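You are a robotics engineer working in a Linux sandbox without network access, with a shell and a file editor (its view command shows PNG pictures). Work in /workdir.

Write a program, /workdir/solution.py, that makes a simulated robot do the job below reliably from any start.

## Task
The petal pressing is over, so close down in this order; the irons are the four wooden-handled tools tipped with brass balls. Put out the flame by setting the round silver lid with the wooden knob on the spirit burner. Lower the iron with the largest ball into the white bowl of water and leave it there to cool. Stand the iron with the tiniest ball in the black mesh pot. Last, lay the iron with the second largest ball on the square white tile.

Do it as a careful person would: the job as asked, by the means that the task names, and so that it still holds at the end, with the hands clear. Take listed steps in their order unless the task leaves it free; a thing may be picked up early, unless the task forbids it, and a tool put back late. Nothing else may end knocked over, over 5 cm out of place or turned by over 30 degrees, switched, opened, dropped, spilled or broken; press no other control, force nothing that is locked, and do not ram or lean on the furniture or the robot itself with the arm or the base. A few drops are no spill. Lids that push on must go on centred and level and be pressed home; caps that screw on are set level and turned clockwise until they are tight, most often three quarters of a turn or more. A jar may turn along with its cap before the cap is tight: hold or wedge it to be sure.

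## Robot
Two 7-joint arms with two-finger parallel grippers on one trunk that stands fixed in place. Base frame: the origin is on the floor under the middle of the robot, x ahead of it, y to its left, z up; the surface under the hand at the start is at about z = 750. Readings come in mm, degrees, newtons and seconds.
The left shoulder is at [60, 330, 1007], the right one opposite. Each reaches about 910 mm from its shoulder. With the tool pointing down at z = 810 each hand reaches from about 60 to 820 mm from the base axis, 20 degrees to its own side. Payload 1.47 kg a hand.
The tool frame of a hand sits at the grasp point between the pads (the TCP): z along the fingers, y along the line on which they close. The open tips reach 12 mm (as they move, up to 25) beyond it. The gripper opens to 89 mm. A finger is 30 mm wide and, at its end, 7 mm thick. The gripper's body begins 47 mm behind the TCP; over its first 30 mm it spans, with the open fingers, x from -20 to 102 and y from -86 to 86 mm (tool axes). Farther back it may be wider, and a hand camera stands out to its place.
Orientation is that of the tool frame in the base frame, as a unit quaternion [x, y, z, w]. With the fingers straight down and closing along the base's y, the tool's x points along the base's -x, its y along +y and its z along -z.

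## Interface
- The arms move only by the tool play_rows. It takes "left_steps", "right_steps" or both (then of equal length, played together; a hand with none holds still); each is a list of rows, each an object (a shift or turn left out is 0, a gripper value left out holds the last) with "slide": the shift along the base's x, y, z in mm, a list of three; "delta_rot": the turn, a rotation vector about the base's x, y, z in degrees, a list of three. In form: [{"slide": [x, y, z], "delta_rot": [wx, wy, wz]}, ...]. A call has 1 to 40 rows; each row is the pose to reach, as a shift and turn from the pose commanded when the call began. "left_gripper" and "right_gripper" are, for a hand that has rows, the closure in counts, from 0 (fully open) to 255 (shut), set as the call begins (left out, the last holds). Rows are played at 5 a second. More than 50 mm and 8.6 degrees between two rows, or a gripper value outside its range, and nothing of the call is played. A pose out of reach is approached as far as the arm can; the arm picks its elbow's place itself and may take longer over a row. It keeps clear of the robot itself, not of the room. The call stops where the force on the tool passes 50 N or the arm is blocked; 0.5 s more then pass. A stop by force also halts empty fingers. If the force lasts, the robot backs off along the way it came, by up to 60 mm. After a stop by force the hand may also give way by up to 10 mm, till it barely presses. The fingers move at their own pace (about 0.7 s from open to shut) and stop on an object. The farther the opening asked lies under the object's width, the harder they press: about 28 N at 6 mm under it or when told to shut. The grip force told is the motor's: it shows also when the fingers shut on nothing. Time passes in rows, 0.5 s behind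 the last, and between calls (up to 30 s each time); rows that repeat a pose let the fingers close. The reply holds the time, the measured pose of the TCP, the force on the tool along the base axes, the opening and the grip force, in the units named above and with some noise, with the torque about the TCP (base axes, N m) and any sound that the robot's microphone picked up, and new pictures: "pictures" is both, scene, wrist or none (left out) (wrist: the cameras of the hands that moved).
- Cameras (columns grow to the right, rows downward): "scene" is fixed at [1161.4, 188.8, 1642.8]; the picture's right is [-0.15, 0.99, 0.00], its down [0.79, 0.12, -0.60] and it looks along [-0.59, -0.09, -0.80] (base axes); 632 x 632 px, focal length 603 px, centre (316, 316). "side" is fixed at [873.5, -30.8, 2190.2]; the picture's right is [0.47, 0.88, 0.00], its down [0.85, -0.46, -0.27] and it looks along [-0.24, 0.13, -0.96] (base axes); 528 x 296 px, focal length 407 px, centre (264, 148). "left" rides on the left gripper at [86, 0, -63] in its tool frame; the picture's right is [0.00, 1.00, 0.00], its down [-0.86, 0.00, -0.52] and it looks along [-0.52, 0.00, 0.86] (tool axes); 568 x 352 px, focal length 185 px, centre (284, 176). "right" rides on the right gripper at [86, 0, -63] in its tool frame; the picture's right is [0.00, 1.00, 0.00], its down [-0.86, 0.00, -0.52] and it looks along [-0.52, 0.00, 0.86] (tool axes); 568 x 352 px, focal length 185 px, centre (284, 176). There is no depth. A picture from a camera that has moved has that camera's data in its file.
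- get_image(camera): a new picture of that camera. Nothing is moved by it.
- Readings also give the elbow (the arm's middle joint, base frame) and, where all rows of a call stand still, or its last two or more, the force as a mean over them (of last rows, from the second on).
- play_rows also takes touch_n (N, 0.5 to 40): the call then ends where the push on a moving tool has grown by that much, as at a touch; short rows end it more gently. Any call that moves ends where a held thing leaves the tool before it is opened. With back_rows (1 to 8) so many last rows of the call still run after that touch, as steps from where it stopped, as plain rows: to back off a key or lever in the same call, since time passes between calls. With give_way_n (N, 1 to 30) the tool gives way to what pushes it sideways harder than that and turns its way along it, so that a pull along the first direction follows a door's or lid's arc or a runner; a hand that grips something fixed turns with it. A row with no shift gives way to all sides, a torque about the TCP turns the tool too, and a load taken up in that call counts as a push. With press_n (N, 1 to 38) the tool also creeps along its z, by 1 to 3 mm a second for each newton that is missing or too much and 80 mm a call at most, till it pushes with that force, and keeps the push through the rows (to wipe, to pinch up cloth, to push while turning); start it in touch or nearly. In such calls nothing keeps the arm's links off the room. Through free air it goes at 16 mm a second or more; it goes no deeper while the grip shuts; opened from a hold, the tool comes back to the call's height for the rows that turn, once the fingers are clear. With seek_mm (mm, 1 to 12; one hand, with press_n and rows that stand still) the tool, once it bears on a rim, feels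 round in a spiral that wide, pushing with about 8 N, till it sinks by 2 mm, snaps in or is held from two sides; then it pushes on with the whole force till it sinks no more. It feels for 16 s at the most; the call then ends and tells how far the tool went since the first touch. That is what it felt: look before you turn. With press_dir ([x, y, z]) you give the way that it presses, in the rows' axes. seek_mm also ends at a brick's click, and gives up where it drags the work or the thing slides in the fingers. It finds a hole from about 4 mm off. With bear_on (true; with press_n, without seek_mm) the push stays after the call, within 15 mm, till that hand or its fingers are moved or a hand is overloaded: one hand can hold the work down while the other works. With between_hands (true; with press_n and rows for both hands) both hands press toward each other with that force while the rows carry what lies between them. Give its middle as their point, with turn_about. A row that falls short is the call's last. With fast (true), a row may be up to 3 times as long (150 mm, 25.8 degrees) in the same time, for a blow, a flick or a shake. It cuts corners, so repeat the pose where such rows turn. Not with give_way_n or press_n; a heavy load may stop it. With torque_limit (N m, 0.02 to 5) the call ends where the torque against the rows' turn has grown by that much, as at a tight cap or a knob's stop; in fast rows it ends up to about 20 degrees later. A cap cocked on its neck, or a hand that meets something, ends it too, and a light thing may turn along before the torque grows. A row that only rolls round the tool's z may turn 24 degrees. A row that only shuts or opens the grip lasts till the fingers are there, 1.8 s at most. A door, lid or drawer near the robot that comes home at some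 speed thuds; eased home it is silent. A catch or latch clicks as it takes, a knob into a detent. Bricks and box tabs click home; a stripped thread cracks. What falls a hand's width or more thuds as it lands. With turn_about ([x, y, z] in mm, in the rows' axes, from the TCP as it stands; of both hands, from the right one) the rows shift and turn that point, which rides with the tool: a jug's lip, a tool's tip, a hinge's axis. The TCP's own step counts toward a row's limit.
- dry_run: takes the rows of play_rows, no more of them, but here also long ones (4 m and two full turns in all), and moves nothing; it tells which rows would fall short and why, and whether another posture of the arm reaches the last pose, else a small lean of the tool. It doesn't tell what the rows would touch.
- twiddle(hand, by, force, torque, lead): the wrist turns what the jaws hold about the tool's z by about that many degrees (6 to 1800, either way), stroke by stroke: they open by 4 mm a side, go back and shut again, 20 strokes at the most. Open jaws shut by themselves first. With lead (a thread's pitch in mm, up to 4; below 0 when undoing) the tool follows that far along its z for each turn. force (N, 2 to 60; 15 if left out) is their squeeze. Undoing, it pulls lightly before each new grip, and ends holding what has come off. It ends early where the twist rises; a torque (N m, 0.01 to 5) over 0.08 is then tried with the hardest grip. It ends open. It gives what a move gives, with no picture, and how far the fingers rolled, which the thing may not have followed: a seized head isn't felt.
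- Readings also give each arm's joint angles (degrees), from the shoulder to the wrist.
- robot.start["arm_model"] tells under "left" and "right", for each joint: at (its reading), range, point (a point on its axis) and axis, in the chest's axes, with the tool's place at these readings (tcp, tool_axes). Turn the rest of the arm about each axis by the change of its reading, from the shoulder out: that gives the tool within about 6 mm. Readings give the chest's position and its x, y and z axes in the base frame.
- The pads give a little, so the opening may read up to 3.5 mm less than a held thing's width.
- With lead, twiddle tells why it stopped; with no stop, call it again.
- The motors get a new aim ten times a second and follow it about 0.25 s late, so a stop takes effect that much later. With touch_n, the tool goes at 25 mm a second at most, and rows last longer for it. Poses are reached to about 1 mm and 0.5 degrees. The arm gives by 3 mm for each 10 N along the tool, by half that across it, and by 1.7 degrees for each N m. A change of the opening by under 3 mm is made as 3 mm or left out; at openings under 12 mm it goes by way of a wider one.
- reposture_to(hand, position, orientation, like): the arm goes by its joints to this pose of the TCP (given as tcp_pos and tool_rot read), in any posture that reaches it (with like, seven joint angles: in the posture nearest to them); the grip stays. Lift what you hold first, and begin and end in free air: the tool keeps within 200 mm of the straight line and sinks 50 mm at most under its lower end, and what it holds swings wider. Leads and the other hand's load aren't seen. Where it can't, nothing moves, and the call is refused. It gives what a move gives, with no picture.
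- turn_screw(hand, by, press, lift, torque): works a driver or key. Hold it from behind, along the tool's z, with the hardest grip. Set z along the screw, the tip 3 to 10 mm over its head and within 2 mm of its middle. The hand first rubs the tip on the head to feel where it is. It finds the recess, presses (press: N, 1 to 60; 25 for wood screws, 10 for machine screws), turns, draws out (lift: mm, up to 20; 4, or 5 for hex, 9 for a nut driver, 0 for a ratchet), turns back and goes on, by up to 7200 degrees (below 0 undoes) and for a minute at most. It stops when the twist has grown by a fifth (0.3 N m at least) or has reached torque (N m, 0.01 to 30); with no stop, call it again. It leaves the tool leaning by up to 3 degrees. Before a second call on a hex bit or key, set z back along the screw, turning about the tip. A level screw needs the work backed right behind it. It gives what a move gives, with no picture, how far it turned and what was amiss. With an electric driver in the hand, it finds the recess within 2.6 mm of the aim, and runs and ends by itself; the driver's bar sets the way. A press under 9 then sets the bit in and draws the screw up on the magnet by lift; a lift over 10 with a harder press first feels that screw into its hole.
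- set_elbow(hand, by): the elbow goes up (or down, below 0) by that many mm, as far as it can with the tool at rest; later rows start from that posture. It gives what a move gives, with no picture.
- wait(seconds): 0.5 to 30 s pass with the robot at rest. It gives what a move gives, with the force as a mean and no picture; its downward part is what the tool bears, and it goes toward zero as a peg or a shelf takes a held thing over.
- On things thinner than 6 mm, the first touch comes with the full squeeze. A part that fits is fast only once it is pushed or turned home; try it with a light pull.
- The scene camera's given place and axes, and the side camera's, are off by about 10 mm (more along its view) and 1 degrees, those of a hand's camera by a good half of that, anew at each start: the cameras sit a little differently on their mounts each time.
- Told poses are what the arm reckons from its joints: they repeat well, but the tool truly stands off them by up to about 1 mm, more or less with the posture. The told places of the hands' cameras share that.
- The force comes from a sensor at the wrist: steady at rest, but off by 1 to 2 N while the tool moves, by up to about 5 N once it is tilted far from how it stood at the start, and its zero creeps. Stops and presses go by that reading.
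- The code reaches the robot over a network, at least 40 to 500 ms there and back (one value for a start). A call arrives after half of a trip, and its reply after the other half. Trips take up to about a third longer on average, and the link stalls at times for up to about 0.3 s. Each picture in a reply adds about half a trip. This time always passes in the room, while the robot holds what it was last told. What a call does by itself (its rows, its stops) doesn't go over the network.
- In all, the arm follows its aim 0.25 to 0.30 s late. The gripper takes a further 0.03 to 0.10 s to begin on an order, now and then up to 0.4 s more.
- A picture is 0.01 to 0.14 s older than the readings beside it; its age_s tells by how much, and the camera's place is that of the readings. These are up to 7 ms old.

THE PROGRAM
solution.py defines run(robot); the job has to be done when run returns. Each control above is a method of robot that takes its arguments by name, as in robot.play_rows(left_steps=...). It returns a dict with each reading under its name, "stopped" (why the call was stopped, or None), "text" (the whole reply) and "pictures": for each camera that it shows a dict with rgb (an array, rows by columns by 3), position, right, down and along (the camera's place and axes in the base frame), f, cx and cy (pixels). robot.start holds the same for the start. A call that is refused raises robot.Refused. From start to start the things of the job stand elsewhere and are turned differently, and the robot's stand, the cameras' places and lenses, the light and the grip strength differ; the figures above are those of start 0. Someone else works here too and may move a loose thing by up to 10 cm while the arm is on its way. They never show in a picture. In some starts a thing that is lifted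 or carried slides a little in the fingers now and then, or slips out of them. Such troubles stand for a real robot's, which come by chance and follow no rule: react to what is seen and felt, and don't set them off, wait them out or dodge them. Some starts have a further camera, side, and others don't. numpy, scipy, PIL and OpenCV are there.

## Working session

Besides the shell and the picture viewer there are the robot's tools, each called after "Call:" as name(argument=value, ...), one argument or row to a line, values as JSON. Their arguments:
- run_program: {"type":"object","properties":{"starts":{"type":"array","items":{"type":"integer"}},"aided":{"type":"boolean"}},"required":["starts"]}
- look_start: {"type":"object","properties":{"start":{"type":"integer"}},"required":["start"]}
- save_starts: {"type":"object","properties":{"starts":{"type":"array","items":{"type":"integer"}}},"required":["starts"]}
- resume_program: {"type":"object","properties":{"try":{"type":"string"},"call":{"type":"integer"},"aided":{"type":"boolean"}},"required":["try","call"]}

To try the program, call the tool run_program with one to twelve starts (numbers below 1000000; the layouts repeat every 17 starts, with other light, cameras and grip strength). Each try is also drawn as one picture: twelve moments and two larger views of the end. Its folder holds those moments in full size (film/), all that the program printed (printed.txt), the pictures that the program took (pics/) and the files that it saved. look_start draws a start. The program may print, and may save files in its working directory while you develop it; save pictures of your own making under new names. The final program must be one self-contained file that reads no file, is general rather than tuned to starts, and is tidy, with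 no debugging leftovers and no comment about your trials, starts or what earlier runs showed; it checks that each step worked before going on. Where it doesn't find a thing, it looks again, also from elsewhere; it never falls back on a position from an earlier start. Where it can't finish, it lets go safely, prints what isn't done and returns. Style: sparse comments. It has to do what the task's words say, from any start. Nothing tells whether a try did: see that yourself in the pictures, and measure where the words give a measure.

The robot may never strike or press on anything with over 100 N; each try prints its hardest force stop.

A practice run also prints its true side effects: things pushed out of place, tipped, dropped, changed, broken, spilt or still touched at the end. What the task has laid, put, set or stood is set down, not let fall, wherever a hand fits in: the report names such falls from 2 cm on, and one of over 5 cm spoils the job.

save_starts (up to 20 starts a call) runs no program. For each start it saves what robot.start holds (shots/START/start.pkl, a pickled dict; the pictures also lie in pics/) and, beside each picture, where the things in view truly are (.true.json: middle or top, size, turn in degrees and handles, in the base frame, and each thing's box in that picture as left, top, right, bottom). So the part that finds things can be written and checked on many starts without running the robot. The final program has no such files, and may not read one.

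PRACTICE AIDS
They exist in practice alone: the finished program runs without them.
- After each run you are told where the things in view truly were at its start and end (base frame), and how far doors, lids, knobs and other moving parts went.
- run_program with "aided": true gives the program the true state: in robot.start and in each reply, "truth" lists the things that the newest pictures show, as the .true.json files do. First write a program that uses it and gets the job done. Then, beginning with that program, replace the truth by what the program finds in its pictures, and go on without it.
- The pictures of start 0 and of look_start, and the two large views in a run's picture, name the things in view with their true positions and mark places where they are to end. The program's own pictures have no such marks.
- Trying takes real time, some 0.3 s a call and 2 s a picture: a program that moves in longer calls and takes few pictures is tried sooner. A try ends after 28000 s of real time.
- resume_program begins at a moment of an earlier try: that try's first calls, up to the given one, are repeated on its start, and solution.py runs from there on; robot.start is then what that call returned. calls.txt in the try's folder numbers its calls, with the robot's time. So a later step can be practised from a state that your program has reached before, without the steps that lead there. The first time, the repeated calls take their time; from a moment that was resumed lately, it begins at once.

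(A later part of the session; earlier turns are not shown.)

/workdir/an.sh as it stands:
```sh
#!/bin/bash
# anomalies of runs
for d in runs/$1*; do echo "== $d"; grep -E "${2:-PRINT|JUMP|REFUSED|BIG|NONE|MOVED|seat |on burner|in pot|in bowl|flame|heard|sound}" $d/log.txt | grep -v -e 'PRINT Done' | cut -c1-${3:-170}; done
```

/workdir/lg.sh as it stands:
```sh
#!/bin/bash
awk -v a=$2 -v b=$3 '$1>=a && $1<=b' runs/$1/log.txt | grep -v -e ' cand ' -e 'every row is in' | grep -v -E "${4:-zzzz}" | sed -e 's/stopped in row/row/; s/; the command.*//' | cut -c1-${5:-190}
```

```bash
cd /workdir && ./an.sh 009 'PRINT|REL|JUMP [^l]|REFUSED|BIG|MOVED'
```

```text
== runs/009_start17
113.8 REL large iron lift_iron<quench [25.6 -0.3 13. ] [22.6 -0.9 22.5] at [337.0, -63.0, 840.0]
162.3 REL tiny iron lift_iron<stand_in_pot [42.8 -0.3 51.6] [  0.8  -0.6 104.1] at [278.0, 259.0, 763.0]
162.3 PRINT tiniest iron into the pot: the tiny iron slipped out of the fingers
189.1 REL tiny iron travel<bring_over<stand_in_pot [42.8 -0.7 50.8] [40.3  0.1 54.3] at [798.0, 229.0, 933.0]
== runs/009_start18
62.5 REL lid cover_burner [ 1.   1.1 25.4] [ 0.2  0.7 28.9] at [358.0, -20.0, 806.0]
62.5 held lid 20 SLID 4.6 ERR [-0.1 -0.4  3.8] true [358. -20. 805.] 97.0 0 BIG
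65.8 REL lid travel<bring_over<cover_burner [ 0.2  0.7 28.9] [-4.2  0.9 29. ] at [396.0, -146.0, 855.0]
102.2 REL large iron lift_iron<quench [26.5  0.2 12.5] [22.4  0.4 21.8] at [325.0, -161.0, 840.0]
151.1 REL tiny iron travel<bring_over<stand_in_pot [43.1  0.4 50.8] [45.7 -0.4 53.7] at [803.0, 183.0, 960.0]
159.9 JUMP tiny ball iron [803. 185. 844.] [808. 189. 843.] 86.0 77.0 76
196.4 held medium iron 67 SLID 9.4 ERR [-4.5  1.  -0.8] true [473. 144. 836.] 140.0 9 BIG
198.4 held medium iron 71 slid 1.6 ERR [-4.   0.4 -1.3] true [471. 145. 839.] 140.0 4 BIG
== runs/009_start19
108.5 REL large iron lift_iron<quench [26.8  0.2 13.7] [23.6  0.6 22.9] at [318.0, -109.0, 838.0]
204.4 REL medium iron lift_iron<lay_on_tile [10.9 -0.2 15.8] [ 9.6 -0.4 19.8] at [324.0, 204.0, 835.0]
209.9 held medium iron 67 SLID 9.5 ERR [-2.1  1.  -3.9] true [480. 187. 873.] 138.0 31 BIG
212.3 held medium iron 71 slid 2.4 ERR [-3.1  2.3 -5.3] true [483. 185. 883.] 138.0 32 BIG
222.0 REL medium iron lay_iron<lay_on_tile [ 8.2  0.1 20.5] [11.  -0.  17.6] at [476.0, 191.0, 777.0]
229.0 spot medium iron [74, 75] [471.8 194.6 772.1 317.9  -0.2  13.3] sup 1.00 seen 1.7 MOVED 44 ERR [-0.4  0.1 -0.9] true [475. 192. 773.] 138.0 0
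== runs/009_start20
114.5 REL large iron lift_iron<quench [26.5 -0.5 12.8] [22.2  0.3 22.4] at [300.0, -98.0, 840.0]
171.1 REL tiny iron travel<bring_over<stand_in_pot [40.7 -1.  52.5] [39.7 -0.2 57.1] at [749.0, 133.0, 956.0]
172.1 held tiny iron 53 SLID 12.3 ERR [ 0.   0.  -7.6] true [757. 132. 958.] 48.0 81 BIG
191.3 JUMP tiny ball iron [751. 129. 845.] [757. 131. 844.] 50.0 41.0 75
225.1 REL medium iron lift_iron<lay_on_tile [10.7  0.6 17.4] [-6.1  0.1 77.3] at [323.0, 220.0, 765.0]
225.1 PRINT second largest iron onto the tile: the medium iron slipped out of the fingers
227.9 spot medium iron [72, 73, 74] [323.1 222.8 766.1 -89.4   0.4  13.3] sup 0.97 seen 2.0 MOVED 6 ERR [ 0.2 -1.   1.2] true [323. 220. 765.] 90.0 0
255.2 REL medium iron lay_iron<lay_on_tile [10.1 -0.2 18.9] [11.6 -0.2 16.2] at [473.0, 194.0, 774.0]
== runs/009_start21
74.1 REL lid seat_lid<cover_burner [-0.1  0.5 24.6] [-0.6  0.  27.5] at [451.0, -210.0, 803.0]
103.2 REL large iron lift_iron<quench [28.   0.2 13.4] [23.8  0.1 22.8] at [341.0, -139.0, 840.0]
137.8 PRINT tiniest iron into the pot: the arm fell short
170.4 REL tiny iron travel<bring_over<stand_in_pot [48.9 -0.5 38.4] [53.2 -0.8 40.9] at [787.0, 204.0, 957.0]
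202.5 REL medium iron lift_iron<lay_on_tile [11.7 -0.9 16.1] [-7.2 -1.1 78. ] at [331.0, 181.0, 765.0]
202.5 PRINT second largest iron onto the tile: the medium iron slipped out of the fingers
205.0 spot medium iron [69, 70, 71] [330.5 184.9 765.3 -83.7   0.4  13.6] sup 0.98 seen 1.7 MOVED 8 ERR [-0.  -0.1  0.3] true [331. 181. 765.] 96.0 6
== runs/009_start22
99.3 REL large iron lift_iron<quench [26.6  0.1 12.4] [22.9  0.1 22. ] at [338.0, -89.0, 840.0]
140.2 REL tiny iron lift_iron<stand_in_pot [44.9  0.1 52.3] [ -6.9  -9.6 105.9] at [331.0, 244.0, 763.0]
140.2 PRINT tiniest iron into the pot: the tiny iron slipped out of the fingers
143.0 spot tiny iron [50, 51, 52] [331.6 240.  761.7 264.4  -1.7   5.2] sup 0.95 seen 2.0 MOVED 18 ERR [ 0.   0.3 -1.2] true [332. 244. 763.] 84.0 35
191.6 REL tiny iron lift_iron<stand_in_pot [53.   0.6 57.8] [  0.   -1.5 113.2] at [338.0, 255.0, 763.0]
191.6 PRINT tiniest iron into the pot: the tiny iron slipped out of the fingers
194.0 spot medium iron [81, 82, 83] [371.9 224.1 763.2 259.6  -0.4  13.3] sup 0.83 seen 2.0 MOVED 15 ERR [ 0.2  0.4 -0.8] true [371. 220. 764.] 79.0 0
194.0 spot tiny iron [81, 82, 83] [337.5 252.  761.4 264.5  -1.7   5.1] sup 0.87 seen 2.0 MOVED 13 ERR [-0.1  0.5 -1.5] true [338. 256. 763.] 85.0 52
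204.1 JUMP medium ball iron [371. 219. 764.] [377. 218. 765.] 79.0 78.0 17
206.0 REL tiny iron lift_iron<stand_in_pot [44.  -0.  52.5] [  0.3   2.1 103.1] at [336.0, 263.0, 763.0]
206.0 PRINT tiniest iron into the pot: the tiny iron slipped out of the fingers
206.0 JUMP tiny ball iron [336. 263. 763.] [322. 264. 763.] 84.0 86.0 26
208.4 spot medium iron [87, 88, 89] [377.5 222.5 763.7 258.1   0.   13.5] sup 0.96 seen 2.0 MOVED 8 ERR [-0.3  0.7 -1.3] true [377. 218. 765.] 78.0 17
208.4 spot tiny iron [87, 88, 89] [321.8 260.7 762.7 265.7  -0.3   4.1] sup 0.97 seen 1.9 MOVED 19 ERR [ 0.2  2.2 -0.3] true [322. 264. 763.] 86.0 26
220.3 REL tiny iron lift_iron<stand_in_pot [44.6 -0.5 53. ] [16.2 -0.2 90.1] at [322.0, 266.0, 763.0]
220.3 PRINT tiniest iron into the pot: the tiny iron slipped out of the fingers
234.1 REL tiny iron lift_iron<stand_in_pot [45.   0.6 52.3] [42.8  0.8 56. ] at [322.0, 265.0, 834.0]
252.6 JUMP tiny ball iron [ 791. -118.  844.] [ 795. -126.  834.] 60.0 43.0 61
== runs/009_start23
99.7 REL large iron lift_iron<quench [28.1  0.1 13.4] [24.2  0.3 22.9] at [303.0, -186.0, 841.0]
102.0 held large iron 37 SLID 8.9 ERR [-1.6  2.4 -4.2] true [ 302. -185.  916.] 125.0 39 BIG
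137.0 JUMP tiny ball iron [288. 137. 763.] [290. 179. 763.] 86.0 86.0 19
139.8 JUMP tiny ball iron [290. 179. 763.] [296. 215. 763.] 86.0 86.0 58
140.6 spot tiny iron [47, 48] [295.8 212.9 763.5 266.   -1.    5.7] sup 0.83 seen 1.8 MOVED 83 ERR [0.1 1.7 0.6] true [296. 215. 763.] 86.0 58
165.1 REL tiny iron lift_iron<stand_in_pot [50.6 -0.6 56.4] [20.1 -2.9 95.7] at [298.0, 217.0, 763.0]
165.1 PRINT tiniest iron into the pot: the tiny iron slipped out of the fingers
230.6 REL medium iron lift_iron<lay_on_tile [11.  -0.9 16.8] [-2.4 -0.7 71.7] at [341.0, 129.0, 765.0]
230.6 PRINT second largest iron onto the tile: the medium iron slipped out of the fingers
243.9 REL medium iron lift_iron<lay_on_tile [10.9 -0.4 16.6] [-16.3  -2.4  86.7] at [343.0, 144.0, 765.0]
243.9 PRINT second largest iron onto the tile: the medium iron slipped out of the fingers
246.4 spot medium iron [78, 79, 80] [343.3 148.2 763.8 266.9  -0.5  13.7] sup 0.89 seen 2.0 MOVED 15 ERR [ 0.1  0.1 -1.3] true [343. 144. 765.] 87.0 5
289.7 spot medium iron [94, 95] [489.9 100.6 771.3 222.2  -0.4  13.5] sup 1.00 seen 2.0 MOVED 15 ERR [-1.  -0.1 -0.7] true [488.  98. 772.] 42.0 0
== runs/009_start24
127.6 REL large iron lift_iron<quench [27.6 -0.1 13.3] [23.  -0.6 22.5] at [354.0, -62.0, 839.0]
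169.8 JUMP tiny ball iron [337. 260. 763.] [334. 309. 763.] 86.0 87.0 160
170.9 JUMP tiny ball iron [334. 309. 763.] [335. 328. 763.] 87.0 88.0 157
170.9 spot tiny iron [47, 48] [335.9 325.4 765.9 267.8  -0.8   5.3] sup 0.90 seen 1.3 MOVED 72 ERR [1.  1.7 2.9] true [335. 328. 763.] 88.0 157
== runs/009_start25
92.3 REL large iron lift_iron<quench [26.2 -0.  13.1] [22.6  0.5 22.2] at [334.0, -123.0, 840.0]
== runs/009_start26
95.7 REL large iron lift_iron<quench [26.6  0.3 13.2] [23.1  0.3 22.7] at [313.0, -128.0, 838.0]
```

```bash
cd /workdir && ./lg.sh 009_start22 125 240 'spot (bowl|pot|tile|small|burner)|dry' 230
```

```text
126.8 REPOSTURE_TO reposture<swing_toward<travel<park<use<grasp r 0 [380.0, -469.7, 1120.4] F [0.4, 0.0, 0.8] gap 49.9 0.1 [ -22  -24   -2  115   -1   89 -113]  
127.6   mv travel<park<use<grasp<stand_in_pot r 1 [380.3, -469.8, 1119.3] F [0.2, -0.2, 0.4] gap 88.8 0.0 [ -21  -24   -2  115   -1   89 -113]  
129.1 REPOSTURE_TO reposture<swing_toward<travel<grasp<stand_in l 0 [324.9, 297.6, 997.2] F [0.3, -0.2, 0.0] gap 88.8 0.1 [ -17  -36   -4  147   30   84 -120]  
131.6   mv travel<grasp<stand_in_pot l 7 [324.9, 297.8, 838.2] F [0.5, -0.2, -0.2] gap 45.6 0.1 [ -12  -17   -5  161   39   56 -137]  
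132.4   mv travel<grasp<stand_in_pot l 1 [325.4, 297.9, 825.6] F [0.3, -0.3, 0.2] gap 45.6 0.0 [ -11  -15   -5  162   41   54 -139]  
132.4 spot tiny iron [47, 48] [320.6 229.8 762.6 266.5  -0.4   4.4] sup 1.00 seen 1.8 ERR [-0.1  2.  -0.3] true [321. 233. 763.] 87.0 1
134.4   mv grasp<stand_in_pot l 1 [325.0, 299.5, 815.1] F [0.2, -0.4, -0.3] gap 45.6 0.1 [ -11  -12   -5  161   42   52 -141]  
136.6   mv grasp<stand_in_pot l 5 [325.2, 299.6, 780.3] F [0.1, -0.5, -0.3] gap 45.6 0.1 [  -9   -4   -5  161   48   47 -148]  
136.6 at grasp False [320.3 228.1 762.  266.3  -1.5   4.4] 0.92 2.7086829063951443
138.2   mv grip<grasp<stand_in_pot l 2 [324.9, 299.6, 780.3] F [0.3, -0.6, -0.3] gap 29.3 28.1 [  -9   -4   -5  161   48   47 -148]  
140.2 REL tiny iron lift_iron<stand_in_pot [44.9  0.1 52.3] [ -6.9  -9.6 105.9] at [331.0, 244.0, 763.0]
140.2   mv lift_iron<stand_in_pot l 8 [324.7, 299.4, 853.8] F [0.3, -0.5, -0.3] gap 0.0 20.4 [ -14  -20   -3  160   37   60 -136] row 8 (left hand): the held thing left the tool
140.2 PRINT tiniest iron into the pot: the tiny iron slipped out of the fingers
141.0   mv put_back l 1 [324.6, 299.6, 853.7] F [0.5, -0.3, -0.5] gap 0.0 20.8 [ -14  -20   -3  160   37   60 -136]  
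143.0   mv grip<put_back l 2 [324.6, 299.6, 853.7] F [0.7, -0.4, -0.5] gap 88.8 0.0 [ -14  -20   -3  160   37   60 -136]  
143.0 spot medium iron [50, 51, 52] [374.8 226.3 763.7 268.3  -0.   13.3] sup 0.88 seen 2.0 ERR [ 0.7  0.5 -0.3] true [374. 222. 764.] 88.0 0
143.0 spot tiny iron [50, 51, 52] [331.6 240.  761.7 264.4  -1.7   5.2] sup 0.95 seen 2.0 MOVED 18 ERR [ 0.   0.3 -1.2] true [332. 244. 763.] 84.0 35
143.0 stand options [(6.07, 'left', 35, (32, 35))]
147.2   mv travel<grasp<stand_in_pot l 2 [339.3, 319.7, 838.6] F [0.1, -0.6, -0.4] gap 35.3 0.0 [ -15  -12   -5  156   36   58 -141]  
148.1   mv travel<grasp<stand_in_pot l 1 [339.4, 318.5, 826.1] F [0.4, -0.3, -0.3] gap 35.3 0.0 [ -14  -10   -5  156   38   56 -142]  
148.1 spot tiny iron [53, 54] [331.2 239.7 761.7 264.2  -1.7   5.2] sup 0.87 seen 1.9 ERR [-0.3  0.  -1.2] true [332. 244. 763.] 84.0 35
149.4   mv grasp<stand_in_pot l 1 [339.6, 318.8, 815.2] F [0.1, -0.3, -0.5] gap 35.3 0.0 [ -14   -8   -5  156   39   55 -144]  
151.5   mv grasp<stand_in_pot l 5 [339.3, 319.7, 791.6] F [-0.3, -0.6, -0.4] gap 35.3 0.0 [ -13   -3   -5  156   42   51 -148] row 5 (left hand): TOUCH
151.5 at grasp True [333.7 239.1 761.8 264.9  -2.3   5.4] 0.94 3.6728451925074634
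153.5   mv grasp<stand_in_pot l 6 [339.7, 318.7, 836.3] F [0.2, -0.1, -0.6] gap 35.3 0.0 [ -14  -12   -6  156   36   58 -141]  
153.5 spot tiny iron [56, 57] [333.8 239.6 761.6 264.6  -1.6   5.1] sup 0.89 seen 1.9 ERR [ 0.2  0.1 -1.3] true [334. 244. 763.] 85.0 45
153.5 stand options [(7.73, 'left', 35, (32, 35))]
156.0   mv travel<grasp<stand_in_pot l 1 [340.7, 319.6, 825.4] F [0.3, 0.1, 0.0] gap 35.3 0.0 [ -14   -9   -6  156   38   56 -142]  
156.0 spot tiny iron [58, 59] [333.4 239.7 761.3 264.5  -1.5   5. ] sup 0.85 seen 1.9 ERR [-0.1  0.2 -1.6] true [334. 244. 763.] 85.0 45
157.2   mv grasp<stand_in_pot l 1 [341.0, 319.3, 815.3] F [0.4, -0.4, -0.3] gap 35.3 0.0 [ -13   -7   -6  156   39   55 -144]  
159.3   mv grasp<stand_in_pot l 5 [341.2, 319.1, 791.5] F [0.3, -0.2, 0.6] gap 35.3 0.0 [ -13   -2   -6  156   42   51 -148] row 4 (left hand): TOUCH
159.3 at grasp True [333.6 238.  761.2 264.9  -2.1   5.3] 0.98 2.103355842611569
161.3   mv grasp<stand_in_pot l 6 [340.8, 319.0, 836.8] F [0.5, -0.5, -0.5] gap 35.3 0.0 [ -14  -12   -6  156   36   58 -140]  
161.3 spot tiny iron [61, 62] [333.6 239.7 761.5 264.6  -1.5   5.1] sup 0.88 seen 1.9 ERR [-0.   0.2 -1.4] true [334. 244. 763.] 85.0 45
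161.3 stand options [(7.44, 'left', 35, (32, 35))]
163.3   mv travel<grasp<stand_in_pot l 1 [341.1, 319.8, 825.2] F [0.2, -0.3, -0.1] gap 35.3 0.0 [ -13  -10   -6  156   38   56 -142]  
163.3 spot tiny iron [63, 64] [333.6 239.6 761.3 264.5  -1.5   5. ] sup 0.86 seen 1.9 ERR [ 0.1  0.2 -1.5] true [334. 244. 763.] 85.0 45
164.5   mv grasp<stand_in_pot l 1 [342.0, 318.6, 815.0] F [0.7, -0.1, -0.4] gap 35.3 0.1 [ -13   -7   -6  156   39   54 -144]  
166.6   mv grasp<stand_in_pot l 5 [342.3, 319.3, 791.0] F [0.0, -0.2, 0.8] gap 35.3 0.0 [ -12   -2   -6  156   42   51 -148] row 5 (left hand): TOUCH
166.6 at grasp True [333.9 239.  761.9 264.9  -1.9   5.3] 0.94 1.366422415072553
168.6   mv grasp<stand_in_pot l 6 [342.0, 319.9, 836.7] F [0.3, -0.4, -0.2] gap 35.3 0.1 [ -13  -11   -6  155   36   58 -141]  
168.6 spot tiny iron [66, 67] [333.5 239.3 761.5 264.4  -1.3   5. ] sup 0.85 seen 1.9 ERR [-0.  -0.2 -1.4] true [334. 244. 763.] 85.0 45
168.6 stand options [(7.8, 'left', 35, (32, 35))]
170.5   mv travel<grasp<stand_in_pot l 1 [340.1, 318.2, 824.1] F [0.6, -0.1, -0.2] gap 35.3 0.0 [ -13   -9   -6  156   38   56 -143]  
170.5 spot tiny iron [68, 69] [333.5 239.6 761.4 264.6  -1.3   5.1] sup 0.84 seen 1.9 ERR [-0.1  0.1 -1.5] true [334. 244. 763.] 85.0 45
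171.7   mv grasp<stand_in_pot l 1 [342.0, 319.0, 816.1] F [0.6, -0.5, 0.0] gap 35.3 0.1 [ -12   -8   -6  156   38   54 -143]  
173.8   mv grasp<stand_in_pot l 5 [342.1, 319.9, 788.9] F [0.5, -0.5, -0.5] gap 35.3 0.1 [ -12   -2   -6  156   43   50 -148] row 5 (left hand): TOUCH
173.8 at grasp True [333.7 238.6 761.7 264.9  -1.9   5.4] 1.0 1.7602717581993204
175.8   mv grasp<stand_in_pot l 6 [341.2, 320.0, 834.2] F [0.2, -0.3, -0.3] gap 35.3 0.0 [ -13  -11   -7  156   36   57 -141]  
175.8 spot tiny iron [71, 72] [333.7 239.7 761.4 264.5  -1.4   5.1] sup 0.86 seen 1.9 ERR [ 0.1  0.1 -1.5] true [334. 244. 763.] 85.0 45
175.8 stand options [(7.61, 'left', 35, (32, 35))]
177.6   mv travel<grasp<stand_in_pot l 1 [340.6, 319.1, 825.4] F [0.4, 0.1, -0.2] gap 35.3 0.1 [ -13   -9   -7  156   38   56 -142]  
177.6 spot tiny iron [73, 74] [333.4 239.7 761.3 264.4  -1.4   5.1] sup 0.86 seen 1.9 ERR [-0.1  0.1 -1.6] true [334. 244. 763.] 85.0 45
178.8   mv grasp<stand_in_pot l 1 [341.9, 319.4, 815.1] F [0.6, -0.4, 0.0] gap 35.3 0.0 [ -12   -8   -7  156   39   54 -144]  
180.9   mv grasp<stand_in_pot l 5 [340.8, 320.3, 787.3] F [0.6, -0.6, -0.4] gap 35.3 0.1 [ -12   -1   -7  156   43   51 -149] row 5 (left hand): TOUCH
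180.9 at grasp True [333.9 239.3 761.6 265.   -1.6   5.4] 0.96 1.384383179810983
182.9   mv grasp<stand_in_pot l 6 [341.0, 320.0, 832.7] F [0.4, -0.3, -0.5] gap 35.3 0.1 [ -13  -11   -7  156   37   57 -141]  
182.9 spot tiny iron [76, 77] [333.8 239.5 761.3 264.6  -1.1   5.1] sup 0.87 seen 1.9 ERR [ 0.2 -0.  -1.6] true [334. 244. 763.] 85.0 45
182.9 stand options [(7.57, 'left', 35, (32, 35))]
184.8   mv travel<grasp<stand_in_pot l 1 [341.1, 320.0, 825.4] F [0.1, -0.2, -0.2] gap 35.3 0.1 [ -12  -10   -7  156   38   56 -142]  
184.8 spot tiny iron [78, 79] [333.8 239.8 761.5 264.6  -1.1   5.2] sup 0.85 seen 1.9 ERR [ 0.2  0.2 -1.5] true [334. 244. 763.] 85.0 45
185.9   mv grasp<stand_in_pot l 1 [341.4, 319.2, 815.2] F [0.3, -0.3, -0.2] gap 35.3 0.1 [ -12   -7   -7  156   39   54 -143]  
188.1   mv grasp<stand_in_pot l 5 [341.4, 318.9, 779.8] F [-0.1, -0.4, -0.1] gap 35.3 0.0 [ -11    0   -7  156   44   49 -150]  
188.1 at grasp False [333.6 238.3 761.2 264.9  -2.    5.4] 1.0 2.139668634250725
189.5   mv grip<grasp<stand_in_pot l 2 [341.6, 319.2, 779.9] F [0.2, -0.6, -0.1] gap 29.3 27.9 [ -11    0   -7  156   44   49 -150]  
191.6 REL tiny iron lift_iron<stand_in_pot [53.   0.6 57.8] [  0.   -1.5 113.2] at [338.0, 255.0, 763.0]
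191.6   mv lift_iron<stand_in_pot l 8 [342.2, 319.7, 855.8] F [0.4, -0.7, -0.3] gap 0.0 20.0 [ -13  -15   -7  155   34   61 -138] row 8 (left hand): the held thing left the tool
191.6 PRINT tiniest iron into the pot: the tiny iron slipped out of the fingers
192.4   mv put_back l 1 [342.3, 319.7, 855.8] F [0.3, -0.5, -0.4] gap 0.0 20.6 [ -13  -15   -7  155   34   61 -138]  
194.0   mv grip<put_back l 2 [342.2, 319.7, 855.8] F [0.4, -0.5, -0.4] gap 88.8 0.0 [ -13  -15   -7  155   34   61 -138]  
194.0 spot medium iron [81, 82, 83] [371.9 224.1 763.2 259.6  -0.4  13.3] sup 0.83 seen 2.0 MOVED 15 ERR [ 0.2  0.4 -0.8] true [371. 220. 764.] 79.0 0
194.0 spot tiny iron [81, 82, 83] [337.5 252.  761.4 264.5  -1.7   5.1] sup 0.87 seen 2.0 MOVED 13 ERR [-0.1  0.5 -1.5] true [338. 256. 763.] 85.0 52
194.0 stand options [(1.77, 'left', 35, (42, 35))]
198.6   mv travel<grasp<stand_in_pot l 2 [344.6, 321.8, 838.8] F [0.3, -0.1, 0.1] gap 34.3 0.0 [ -12  -11   -8  155   36   58 -140]  
199.4   mv travel<grasp<stand_in_pot l 1 [343.5, 321.4, 825.5] F [0.1, -0.2, -0.2] gap 34.3 0.0 [ -12   -9   -8  155   37   56 -142]  
199.4 spot tiny iron [84, 85] [337.5 251.5 761.8 264.4  -1.5   5.1] sup 0.86 seen 1.9 ERR [-0.1 -0.1 -1.1] true [338. 256. 763.] 85.0 52
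200.6   mv grasp<stand_in_pot l 1 [344.4, 321.5, 814.9] F [0.2, -0.1, -0.5] gap 34.3 0.0 [ -11   -7   -8  155   39   55 -144]  
202.7   mv grasp<stand_in_pot l 5 [344.6, 320.7, 780.6] F [0.3, -0.7, -0.3] gap 34.3 0.0 [ -10    0   -7  155   44   50 -150]  
202.7 at grasp False [337.1 250.3 761.5 264.4  -2.1   5.1] 0.96 1.5951858550512446
204.1   mv grip<grasp<stand_in_pot l 2 [344.7, 320.8, 780.8] F [0.5, -0.7, 0.1] gap 29.5 28.4 [ -10    0   -7  155   44   50 -150]  
204.1 JUMP medium ball iron [371. 219. 764.] [377. 218. 765.] 79.0 78.0 17
206.0 REL tiny iron lift_iron<stand_in_pot [44.  -0.  52.5] [  0.3   2.1 103.1] at [336.0, 263.0, 763.0]
206.0   mv lift_iron<stand_in_pot l 8 [344.0, 321.7, 847.4] F [-0.1, -0.6, -0.5] gap 0.0 22.5 [ -12  -13   -8  154   35   60 -139] row 7 (left hand): the held thing left the tool
206.0 PRINT tiniest iron into the pot: the tiny iron slipped out of the fingers
206.0 JUMP tiny ball iron [336. 263. 763.] [322. 264. 763.] 84.0 86.0 26
206.8   mv put_back l 1 [344.2, 321.7, 849.9] F [0.0, -0.3, -0.7] gap 0.0 22.7 [ -12  -13   -8  154   34   60 -139]  
208.4   mv grip<put_back l 2 [344.2, 321.7, 849.8] F [0.0, -0.3, -0.7] gap 88.8 0.0 [ -12  -13   -8  154   34   60 -139]  
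208.4 spot medium iron [87, 88, 89] [377.5 222.5 763.7 258.1   0.   13.5] sup 0.96 seen 2.0 MOVED 8 ERR [-0.3  0.7 -1.3] true [377. 218. 765.] 78.0 17
208.4 spot tiny iron [87, 88, 89] [321.8 260.7 762.7 265.7  -0.3   4.1] sup 0.97 seen 1.9 MOVED 19 ERR [ 0.2  2.2 -0.3] true [322. 264. 763.] 86.0 26
208.4 stand options [(1.32, 'left', 46, (42, 35))]
213.1   mv travel<grasp<stand_in_pot l 2 [326.7, 329.9, 839.1] F [0.1, -0.6, 0.1] gap 46.1 0.1 [ -13  -14  -10  158   34   59 -140]  
213.9   mv travel<grasp<stand_in_pot l 1 [327.1, 331.8, 824.3] F [-0.1, -0.2, -0.7] gap 46.1 0.0 [ -13  -11  -10  158   36   56 -143]  
213.9 spot tiny iron [90, 91] [321.8 260.7 762.8 265.6  -0.3   4.1] sup 0.99 seen 1.8 ERR [ 0.2  2.1 -0.1] true [322. 264. 763.] 86.0 26
215.1   mv grasp<stand_in_pot l 1 [327.6, 330.0, 815.6] F [0.5, -0.1, -0.4] gap 46.1 0.1 [ -12  -10  -10  158   36   55 -143]  
217.3   mv grasp<stand_in_pot l 5 [327.0, 330.8, 780.7] F [0.3, -0.2, -0.4] gap 46.1 0.1 [ -11   -2  -10  158   42   50 -151]  
217.3 at grasp False [322.2 258.8 762.7 266.5  -0.8   4.1] 0.92 2.6880107792624726
218.9   mv grip<grasp<stand_in_pot l 2 [326.8, 330.8, 780.8] F [0.0, -0.1, -0.1] gap 29.3 27.9 [ -11   -2  -10  158   42   49 -151]  
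220.3 REL tiny iron lift_iron<stand_in_pot [44.6 -0.5 53. ] [16.2 -0.2 90.1] at [322.0, 266.0, 763.0]
220.3   mv lift_iron<stand_in_pot l 8 [326.6, 330.6, 827.7] F [0.2, -0.1, -0.3] gap 0.0 22.1 [ -13  -12  -10  158   35   57 -142] row 5 (left hand): the held thing left the tool
220.3 PRINT tiniest iron into the pot: the tiny iron slipped out of the fingers
221.3   mv put_back l 2 [326.2, 330.7, 849.5] F [0.0, -0.3, -0.6] gap 0.0 22.0 [ -13  -16  -10  157   33   60 -139]  
222.9   mv grip<put_back l 2 [326.2, 330.6, 849.4] F [0.1, -0.4, -0.6] gap 88.8 0.0 [ -13  -16  -10  157   33   60 -139]  
222.9 spot medium iron [93, 94, 95] [377.8 222.4 764.  258.2   0.1  13.5] sup 0.96 seen 1.9 ERR [-0.   0.5 -1. ] true [377. 218. 765.] 78.0 17
222.9 spot tiny iron [93, 94, 95] [321.9 262.3 763.6 -93.9  -0.3   4. ] sup 0.97 seen 2.0 ERR [0.3 1.9 0.6] true [322. 266. 763.] 86.0 23
222.9 stand options [(1.35, 'left', 46, (42, 35))]
226.0   mv travel<grasp<stand_in_pot l 2 [326.7, 331.6, 838.6] F [0.2, -0.5, -0.4] gap 45.6 0.0 [ -13  -14  -10  158   34   58 -140]  
226.8   mv travel<grasp<stand_in_pot l 1 [326.6, 331.4, 825.5] F [-0.1, -0.6, -0.8] gap 45.6 0.1 [ -12  -12  -10  158   35   56 -142]  
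226.8 spot tiny iron [96, 97] [321.7 262.4 763.2 -94.   -0.3   4. ] sup 0.99 seen 1.9 ERR [0.1 1.9 0.2] true [322. 266. 763.] 86.0 23
228.1   mv grasp<stand_in_pot l 1 [326.0, 331.7, 815.6] F [0.3, -0.2, -0.3] gap 45.6 0.0 [ -12  -10  -10  158   37   55 -144]  
230.2   mv grasp<stand_in_pot l 5 [326.7, 331.8, 779.9] F [0.0, -0.2, -0.2] gap 45.6 0.0 [ -11   -2  -10  158   43   49 -151]  
230.2 at grasp False [322.2 260.7 763.2 -93.1  -0.8   4. ] 0.9 2.471142989158274
231.8   mv grip<grasp<stand_in_pot l 2 [327.2, 332.6, 780.2] F [0.5, -0.1, -0.3] gap 29.3 27.9 [ -11   -2  -10  158   43   49 -151]  
234.1 REL tiny iron lift_iron<stand_in_pot [45.   0.6 52.3] [42.8  0.8 56. ] at [322.0, 265.0, 834.0]
234.1   mv lift_iron<stand_in_pot l 8 [327.2, 331.9, 855.5] F [0.2, -0.6, -1.0] gap 29.3 27.8 [ -13  -17  -11  157   32   61 -138]  
234.1 hold [321.9 261.7 838.4 -93.8  -0.4   4. ] [322.1 258.9 832.9 -93.8  -6.2   4. ] 0.8734177215189873 1.58
234.1 held tiny iron 100 SLID 13.9 ERR [ 0.5 -0.6 -0.5] true [322. 265. 834.] 86.0 23
```

```bash
cd /workdir; ls runs; ls runs/009_start22
```

```text
002_start2
003_start13
004_start0
005_start16
006_start16
007_start0
007_start1
007_start2
007_start3
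007_start4
007_start5
008_start10
008_start11
008_start12
008_start13
008_start14
008_start15
008_start6
008_start7
008_start8
008_start9
009_start17
009_start18
009_start19
009_start20
009_start21
009_start22
009_start23
009_start24
009_start25
009_start26
calls.txt
film
film.png
log.txt
pics
printed.txt
shots.pkl
solution.py
```

```bash
cd /workdir && for d in runs/00[6-9]*; do echo "== $d"; grep -E "mv grip<grasp|slipped out" $d/log.txt | awk '{ if ($0 ~ /slipped/) printf " SLIP"; else { match($0, /gap [0-9.]+ [0-9.]+/); g=substr($0, RSTART+4, RLENGTH-4); split($3,a,"<"); printf " | %s %s %s", substr(a[3],1,5), $4, g } } END {print ""}'; done
```

```text
== runs/006_start16
 | cover l 19.5 28.0 | cover l 19.1 28.4 | quenc r 25.7 27.9 | stand l 29.2 27.7 | lay_o r 25.7 28.2
== runs/007_start0
 | cover l 19.7 27.5 | quenc r 25.5 27.9 | stand l 29.3 27.2 | lay_o r 25.5 28.1
== runs/007_start1
 | cover r 19.7 28.1 | quenc l 25.5 27.8 | stand r 28.9 27.6 | lay_o r 25.5 27.8 SLIP | lay_o r 25.5 28.6
== runs/007_start2
 | cover l 19.6 28.0 | quenc r 25.5 27.4 | stand l 29.0 27.9 | lay_o r 25.5 27.4
== runs/007_start3
 | cover l 19.4 27.6 | quenc r 25.6 27.3 | stand l 29.2 28.2 | lay_o r 25.6 27.9
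== runs/007_start4
 | cover r 19.6 23.9 | quenc l 25.6 23.9 | stand l 29.2 23.9 | lay_o r 25.6 23.9
== runs/007_start5
 | cover l 19.6 26.1 | quenc r 25.6 25.7 | stand l 29.3 26.0 | lay_o l 25.6 26.3
== runs/008_start10
 | cover r 19.6 28.0 | quenc l 25.5 27.7 | stand l 29.1 27.6 | lay_o l 25.5 28.5
== runs/008_start11
 | cover r 19.6 27.1 | quenc r 25.5 27.8 | stand l 29.0 27.8 | lay_o r 25.5 28.1
== runs/008_start12
 | cover r 19.7 27.8 | quenc r 25.5 28.6 | stand l 28.7 27.9 | lay_o l 25.5 28.0
== runs/008_start13
 | cover l 19.5 23.8 | quenc r 25.7 24.0 | stand l 29.1 24.3 SLIP | stand l 29.1 23.8 | lay_o r 25.7 23.9
== runs/008_start14
 | cover r 19.6 28.2 | quenc l 25.6 28.0 | stand r 28.8 28.3 | lay_o r 25.9 28.4
== runs/008_start15
 | cover r 19.6 25.4 | quenc l 25.7 24.5 | stand r 28.7 24.9 | lay_o r 25.7 25.0
== runs/008_start6
 | cover r 20.1 21.4 | quenc l 25.5 20.8 | stand r 29.2 20.9 | lay_o r 25.5 20.7
== runs/008_start7
 | cover r 19.9 26.9 | quenc r 25.7 26.2 | stand l 28.9 25.8 | lay_o l 25.7 26.0
== runs/008_start8
 | cover r 19.5 27.7 | quenc r 25.7 27.4 | stand l 29.0 27.6 | lay_o l 25.7 28.1
== runs/008_start9
 | cover r 19.6 28.0 | quenc r 25.6 27.9 | stand l 29.3 27.7 | lay_o l 25.6 27.9
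== runs/009_start17
 | cover r 19.6 27.8 | quenc r 25.5 28.1 | stand l 29.2 28.1 SLIP | stand l 29.2 27.7 | lay_o l 25.5 27.8
== runs/009_start18
 | cover r 19.4 26.8 | quenc l 25.6 26.5 | stand l 28.8 27.0 | lay_o r 25.6 27.0
== runs/009_start19
 | cover r 19.6 22.3 | quenc r 25.6 21.6 | stand l 29.2 21.5 | lay_o r 25.6 21.6
== runs/009_start20
 | cover r 19.6 26.3 | quenc r 25.6 26.1 | stand l 29.2 25.9 | lay_o r 25.6 26.0 SLIP | lay_o r 25.6 25.7
== runs/009_start21
 | cover r 19.2 27.9 | quenc l 25.6 28.1 | stand r 28.8 27.9 | lay_o r 25.6 27.5 SLIP | lay_o r 26.0 28.1
== runs/009_start22
 | cover r 19.7 27.5 | quenc r 25.7 28.0 | stand l 29.3 28.1 SLIP | stand l 29.3 27.9 SLIP | stand l 29.5 28.4 SLIP | stand l 29.3 27.9 SLIP | stand l 29.3 27.9 | lay_o l 25.9 27.9
== runs/009_start23
 | cover r 19.6 27.9 | quenc l 25.5 28.1 | stand l 29.2 28.0 SLIP | stand l 29.2 27.6 | lay_o r 25.5 28.0 SLIP | lay_o r 25.5 27.6 SLIP | lay_o l 25.9 28.4
== runs/009_start24
 | cover r 19.6 28.0 | quenc r 25.6 27.6 | stand l 29.2 27.8 | lay_o l 25.6 28.1
== runs/009_start25
 | cover r 19.9 21.4 | quenc r 25.6 21.0 | stand l 29.2 21.4 | lay_o l 25.6 21.0
== runs/009_start26
 | cover r 19.9 27.8 | quenc r 25.5 28.0 | stand l 29.1 27.8 | lay_o l 25.5 27.9
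```

```bash
cd /workdir && sed -n 1,260p src/p2_things.py
```

```text
# ---------------------------------------------------------------- things

def circle(radius, n=24):
    turn = np.arange(n) * 2 * np.pi / n
    return radius * np.column_stack([np.cos(turn), np.sin(turn)])


def circles(*radii):
    return np.vstack([circle(r) for r in radii])


def lattice(along, across):
    return np.array(list(itertools.product(along, across)), float)


def ring(centre, radius, axis=UP, n=36, first=(1.0, 0.0, 0.0)):
    """Points and outward normals of a circle round the axis."""
    b = unit(np.cross(axis, first))
    normals = circle(1, n) @ np.array([np.cross(b, axis), b])
    return centre + radius * normals, normals


def band_outline(centre, radius, height, eye):
    points, normals = ring(centre, radius)
    away = normals @ unit(at_height(centre - eye, 0))
    return points + np.outer(np.clip(3 * away, -1, 1) * height / 2, UP), normals


def ball_outline(centre, radius, eye, first=(0.6, 0.8, 0.0), n=20):
    return ring(centre, radius, unit(centre - eye), n, first)


def pile(centre, radius, low, high):
    """Balls that cover an upright cylinder."""
    size = 14
    spots = np.vstack([circle(radius - size, 12), [[0, 0]]]) + centre[:2]
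    heights = np.linspace(low + size, high - size, int((high - low) / 20) + 1)
    return np.array([(*spot, z, size + 2) for spot in spots for z in heights])


class Thing:
    """A shape with its pose x, of which x[:3] is its place.

    outline(eye) lists its edges as (layer inside, points, outward normals).
    probes() lists what lies round its place, seen from above, as (layer, present, height, offsets).
    """
    turns = (0,)
    any_edge = 0.0  # the worth of an edge that shows in colour but not in the layer
    least = 0.55  # the agreement that the first probe needs
    enough = 0.6  # the support that a find needs

    def __init__(self, x):
        self.x = np.array(x, float)
        self.support = self.seen = 0.0

    @property
    def place(self):
        return self.x[:3]

    @classmethod
    def at(cls, spot, turn):
        return cls(at_height(spot, cls.level))

    def fallen(self):
        return self.at(self.place, 0)


class Iron(Thing):
    """x: the place of the handle's neck, yaw and rise toward the ball, the ball's radius."""
    level, turns = TABLE + 15, range(0, 360, 3)
    spread, tracking = (20, 20, 6, 10, 4, 3), (5, 5, 1, 5, 1, 0.3)
    enough = 0.68
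    NECK, SHAFT_END, THICKEST = 100.0, 178.5, 14.6
    PROFILE = np.array([(14, 13), (22, 14.3), (30, 14.6), (42, 14.2), (57, 12.5), (70, 10.8), (76, 10.4),
                        (84, 11.3), (92, 12.8), (98, 13), (104, 11.5)])

    @classmethod
    def at(cls, spot, turn):
        return cls([*spot[:2], cls.level, turn, 0, 10])

    @classmethod
    def along(cls, place, axis, radius):
        return cls([*place, azimuth(axis), elevation(axis), radius])

    @property
    def axis(self):
        return direction(*self.x[3:5])

    @property
    def radius(self):
        return self.x[5]

    @property
    def ball(self):
        return self.station(self.SHAFT_END + self.radius)

    @property
    def middle(self):
        return self.station(self.SHAFT_END / 2 + self.radius)

    def station(self, from_butt):
        return self.place + np.multiply.outer(np.asarray(from_butt) - self.NECK, self.axis)

    def fallen(self):
        return Iron([*self.x[:2], self.level, self.x[3], 0, self.radius])

    def moved(self, shift, turn):
        return Iron.along(shift + turn @ self.place, turn @ self.axis, self.radius)

    def balls(self):
        stations = np.array([13, 30, 52, 74, 97, 114, 137, 160, self.SHAFT_END + self.radius])
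        return np.column_stack([self.station(stations), [13, 14.6, 13, 11, 13, 8, 3, 3, self.radius]])

    def outline(self, eye):
        axis, stations = self.axis, np.linspace(18, 102, 13)
        centres, radii = self.station(stations), np.interp(stations, *self.PROFILE.T)[:, None]
        side = unit(np.cross(axis, centres - eye))
        butt = ball_outline(self.station(13), 13, eye, -axis)
        ball = ball_outline(self.ball, self.radius, eye, -axis)
        return [("wood", np.vstack([centres + radii * side, centres - radii * side]), np.vstack([side, -side])),
                ("wood", *(part[np.arange(-4, 5)] for part in butt)),
                ("wood", *(part[3:-2] for part in ball))]

    @staticmethod
    def probes():
        return [("wood", 1, 0, lattice(range(-92, 1, 13), (-6, 0, 6))),
                ("wood", 0, 0, lattice(range(-90, 60, 20), (-22, 22))),
                ("wood", 0, 0, np.vstack([lattice((-108, 15), (-5, 0, 5)), lattice((27, 47, 67), (-10, 10))])),
                ("wood", 1, 0, lattice((37, 57, 74, 80, 83, 86), (0,)))]


class Lid(Thing):
    """x: the middle of the knob, and the slopes of the lid's axis."""
    level, any_edge = TABLE + 32, 0.45
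    spread, tracking = (20, 20, 6, 0.05, 0.05), (5, 5, 1, 0.01, 0.01)
    enough = 0.66
    KNOB, KNOB_HEIGHT, RADIUS, SKIRT = 10.0, 32.0, 33.2, 13.5

    @classmethod
    def at(cls, spot, turn):
        return cls([*spot[:2], cls.level, 0, 0])

    @property
    def axis(self):
        return unit([*self.x[3:], 1])

    @property
    def mouth(self):
        return self.place - self.KNOB_HEIGHT * self.axis

    def moved(self, shift, turn):
        axis = turn @ self.axis
        return Lid([*(shift + turn @ self.place), *(axis[:2] / axis[2])])

    def balls(self):
        rim = ring(self.mouth + 7 * self.axis, self.RADIUS - 7, self.axis, 12)[0]
        return np.vstack([np.column_stack([rim, np.full(12, 8)]), [*self.place, self.KNOB]])

    def outline(self, eye):
        return [("wood", *ball_outline(self.place, self.KNOB, eye, n=28)),
                ("grey", *ring(self.mouth + self.SKIRT * self.axis, self.RADIUS, self.axis))]

    @staticmethod
    def probes():
        return [("wood", 1, 0, circles(3, 7)), ("wood", 0, 0, circles(17)),
                ("grey", 1, -18, circles(24, 29)), ("wood", 0, -18, circles(28, 38))]


class Burner(Thing):
    """x: the middle of the ring of blue flames at its top."""
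    level = TABLE + 47
    spread, tracking = (20, 20, 3), (0.7, 0.7, 0.2)
    least, enough = 0.15, 0.28
    FLAMES, NECK = 27.2, 15.0

    @property
    def seat(self):
        return self.place - self.NECK * UP

    def balls(self):
        return pile(self.place, 40, TABLE, self.place[2] + 2)

    def outline(self, eye):
        return [("blue", *ring(self.place, self.FLAMES, n=48))]

    @staticmethod
    def probes():
        return [("blue", 1, 0, circles(22, 25)), ("blue", 0, 0, circles(32, 38)), ("grey", 1, 0, circles(33)),
                ("wood", 1, 20, circles(4))]


class Bowl(Thing):
    """x: the middle of the rim."""
    level, any_edge = TABLE + 55, 0.45
    spread, tracking = (20, 20, 0.5), (5, 5, 0.1)
    RADIUS, DEPTH = 58.4, 48.5

    def balls(self):
        return pile(self.place, self.RADIUS + 2, TABLE, self.place[2] + 2)

    def outline(self, eye):
        return [("pale", *ring(self.place, self.RADIUS, n=48))]

    @staticmethod
    def probes():
        return [("pale", 1, 0, circles(10, 30, 46, 53)), ("pale", 1, 0, circles(53)), ("pale", 0, 0, circles(63))]


class Pot(Thing):
    """x: the middle of the rim."""
    level = TABLE + 97
    spread, tracking = (20, 20, 0.5), (5, 5, 0.1)
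    enough = 0.4
    RADIUS, DEPTH, ENTRY = 40.7, 93.0, 118.0

    def balls(self):
        return pile(self.place, self.RADIUS + 1, TABLE, self.place[2] + 2)

    def outline(self, eye):
        return [("black", *ring(self.place, self.RADIUS)),
                ("black", *band_outline(self.place - self.DEPTH * UP, self.RADIUS, 8, eye))]

    @staticmethod
    def probes():
        return [("black", 1, -93, circles(10, 24, 35)), ("grey", 0, -93, circles(48)),
                ("black", 1, 0, circles(39)), ("black", 0, 0, circles(47))]


class Tile(Thing):
    """x: the middle of its top, and its yaw."""
    level, turns = TABLE + 8, range(0, 90, 3)
    spread, tracking = (20, 20, 0.3, 10), (5, 5, 0.1, 5)
    least = 0.75
    HALF = 100.0

    @classmethod
    def at(cls, spot, turn):
        return cls([*spot[:2], cls.level, turn])

    def balls(self):
        return np.zeros((0, 4))

    def outline(self, eye):
        normals = np.repeat([direction(self.x[3] + 90 * i) for i in range(4)], 10, axis=0)
        along = np.tile(np.linspace(-85, 85, 10), 4)[:, None] * np.cross(UP, normals)
        return [("pale", self.place + self.HALF * normals + along, normals)]

    @staticmethod
    def probes():
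        def border(half):
            side = lattice(np.linspace(-90, 90, 7), (-half, half))
            return np.vstack([side, side[:, ::-1]])
        return [("pale", 1, 0, circles(30, 85)), ("pale", 1, 0, border(92)), ("pale", 0, 0, border(108))]


# ---------------------------------------------------------------- finding things

def edges_near(view, thing, reach):
    """For each outline point: the best edge across it, its normal, how clear it is, and whether it is in view."""
    scale = view.pixel_size(thing.place)
```

```bash
cd /workdir && ./lg.sh 009_start21 128 160 'spot (bowl|pot|tile|small|burner|medium)' 250; echo; ./lg.sh 009_start23 134 165 'spot (bowl|pot|tile|small|burner|medium)|dry' 200
```

```text
132.6 REPOSTURE_TO reposture<swing_toward<travel<grasp<stand_in l 0 [269.9, 241.6, 1004.7] F [-0.9, -0.9, -0.6] gap 50.4 0.2 [ -14  -59    0  159   35   86 -103]  
135.4   mv travel<grasp<stand_in_pot l 7 [269.2, 240.4, 847.1] F [-0.9, -0.9, -0.5] gap 46.4 0.1 [ -32  -47   28  176   60   70 -131]  
136.6   mv travel<grasp<stand_in_pot l 1 [270.6, 241.3, 824.6] F [-1.3, -1.1, -0.5] gap 46.4 0.0 [ -26  -38   23  177   61   60 -134]  
136.6 spot tiny iron [47, 48] [276.8 172.7 763.5 275.3  -0.2   4.6] sup 1.00 seen 1.9 ERR [0.3 0.6 0.5] true [276. 177. 763.] 95.0 1
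137.8   mv grasp<stand_in_pot l 1 [270.5, 241.8, 821.5] F [-0.9, -1.0, -0.7] gap 46.4 0.0 [ -25  -38   24  177   61   60 -134]  
137.8 PRINT tiniest iron into the pot: the arm fell short
138.8   mv put_back l 2 [270.3, 242.1, 846.8] F [-1.1, -1.1, -1.0] gap 46.4 0.1 [ -26  -46   21  176   56   66 -129]  
140.2   mv grip<put_back l 2 [270.5, 242.1, 846.9] F [-1.1, -1.1, -0.8] gap 88.8 0.1 [ -26  -46   21  176   56   66 -129]  
140.2 spot tiny iron [49, 50, 51] [276.5 172.2 763.2 275.2  -0.3   4.4] sup 0.98 seen 2.0 ERR [0.  0.4 0.2] true [276. 177. 763.] 95.0 1
140.2 stand options [(4.79, 'left', 46, (42, 35)), (3.45, 'right', 46, (42, 22))]
144.1   mv swing_toward<travel<park<use<grasp<stand_in_ l 7 [270.2, 242.4, 997.8] F [-1.1, -1.0, -0.5] gap 88.8 0.0 [ -30  -60   10  159   42   93 -112]  
145.8 REPOSTURE_TO reposture<swing_toward<travel<park<use<grasp l 0 [380.7, 470.4, 1119.4] F [-0.4, -0.1, -0.2] gap 88.8 0.0 [ -22  -24   -2  115    0   89 -113]  
146.7   mv travel<park<use<grasp<stand_in_pot l 1 [378.9, 469.5, 1120.8] F [-0.5, -0.2, -0.4] gap 88.8 0.0 [ -22  -24   -2  116   -1   89 -113]  
152.8 REPOSTURE_TO reposture<swing_toward<travel<grasp<stand_in r 0 [256.5, 199.0, 995.1] F [-0.2, 0.4, 0.4] gap 88.8 0.0 [ 76  41  -4  52  -6 107 156]  
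155.5   mv travel<grasp<stand_in_pot r 8 [271.5, 236.7, 837.9] F [-0.1, 0.6, 0.6] gap 46.4 0.1 [ 75  54  -4  56  -5  90 158]  
156.3   mv travel<grasp<stand_in_pot r 1 [269.9, 236.4, 825.4] F [-0.2, 0.6, 1.0] gap 46.4 0.0 [ 75  55  -4  56  -5  90 158]  
156.3 spot tiny iron [52, 53] [276.2 171.6 763.7 275.   -0.1   4.5] sup 0.98 seen 1.7 ERR [-0.3 -0.4  0.7] true [276. 177. 763.] 95.0 1
157.6   mv grasp<stand_in_pot r 1 [270.7, 235.6, 814.2] F [-0.2, 0.3, 0.5] gap 46.4 0.0 [ 75  55  -4  58  -5  87 159]  
159.7   mv grasp<stand_in_pot r 5 [270.4, 235.8, 780.0] F [-0.1, 0.7, 0.6] gap 46.4 0.1 [ 75  58  -4  58  -5  84 159]  
159.7 at grasp False [276.6 169.9 764.2 275.1  -0.5   4.5] 0.9714285714285714 2.1459600466216666

137.0 REPOSTURE_TO reposture<swing_toward<travel<grasp<stand_in r 0 [275.6, 158.7, 995.6] F [-0.1, -0.2, 0.0] gap 88.8 0.1 [ 72  32  -3  67  -5 102 161]  
137.0 JUMP tiny ball iron [288. 137. 763.] [290. 179. 763.] 86.0 86.0 19
139.8   mv travel<grasp<stand_in_pot r 8 [291.6, 194.5, 837.5] F [-0.1, 0.0, -0.1] gap 46.2 0.0 [ 72  46  -6  70  -3  85 162]  
139.8 JUMP tiny ball iron [290. 179. 763.] [296. 215. 763.] 86.0 86.0 58
140.6   mv travel<grasp<stand_in_pot r 1 [291.8, 195.4, 825.0] F [0.0, -0.2, 0.0] gap 46.2 0.1 [ 73  47  -6  70  -3  84 163]  
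140.6 spot tiny iron [47, 48] [295.8 212.9 763.5 266.   -1.    5.7] sup 0.83 seen 1.8 MOVED 83 ERR [0.1 1.7 0.6] true [296. 215. 763.] 86.0 58
140.6 stand options [(4.44, 'left', 46, (32, 35)), (4.56, 'right', 46, (42, 10))]
145.2   mv swing_toward<travel<park<use<grasp<stand_in_ r 8 [291.2, 195.4, 1005.2] F [-0.3, -0.1, -0.4] gap 46.2 0.0 [ 72  48  -6  39  -3 114 160]  
151.4 REPOSTURE_TO reposture<swing_toward<travel<park<use<grasp r 0 [379.8, -470.4, 1120.4] F [0.0, -0.1, 0.1] gap 46.2 0.2 [ -21  -24   -2  115   -1   89 -113]  
152.9   mv travel<park<use<grasp<stand_in_pot r 1 [380.3, -468.9, 1120.1] F [-0.2, -0.1, 0.0] gap 88.8 0.0 [ -21  -24   -2  116   -1   88 -113]  
154.4 REPOSTURE_TO reposture<swing_toward<travel<grasp<stand_in l 0 [300.5, 292.2, 997.0] F [-1.3, -0.9, 1.1] gap 88.8 0.0 [ -16  -41   -4  150   29   86 -120]  
157.0   mv travel<grasp<stand_in_pot l 7 [301.7, 290.7, 838.2] F [-1.3, -0.9, 1.6] gap 45.9 0.0 [ -11  -22   -5  165   37   57 -136]  
157.8   mv travel<grasp<stand_in_pot l 1 [301.4, 292.2, 826.0] F [-1.3, -0.8, 1.2] gap 45.9 0.1 [ -11  -20   -6  166   39   54 -139]  
157.8 spot tiny iron [49, 50] [295.8 209.5 762.5 266.1  -1.9   5.3] sup 0.85 seen 1.9 ERR [ 0.1 -1.2 -0.4] true [296. 215. 763.] 86.0 58
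159.7   mv grasp<stand_in_pot l 1 [301.4, 287.6, 815.5] F [-1.4, -0.9, 1.2] gap 45.9 0.1 [ -10  -18   -6  166   41   52 -140]  
161.9   mv grasp<stand_in_pot l 5 [300.6, 288.6, 779.9] F [-1.4, -0.8, 1.5] gap 45.9 0.1 [  -7   -8   -6  166   48   46 -148]  
161.9 at grasp False [295.9 208.4 761.5 266.4  -2.7   5.5] 0.98 2.345713025106722
163.6   mv grip<grasp<stand_in_pot l 2 [300.6, 288.7, 780.0] F [-1.7, -0.9, 1.9] gap 29.2 28.0 [  -7   -8   -6  166   48   46 -148]  
```

```bash
cd /workdir && ./an.sh '00[78]' 'REL [^l]|REL lid|PRINT' 150 | grep -B1 -E 'REL|PRINT' | grep -v '^--'
```

```text
== runs/007_start1
196.8 PRINT medium iron to the tile: the medium iron slipped out of the fingers
== runs/007_start5
241.2 PRINT medium iron to the tile: it found no way there; nothing moved
== runs/008_start13
147.2 PRINT tiny iron to the pot: the tiny iron slipped out of the fingers
```

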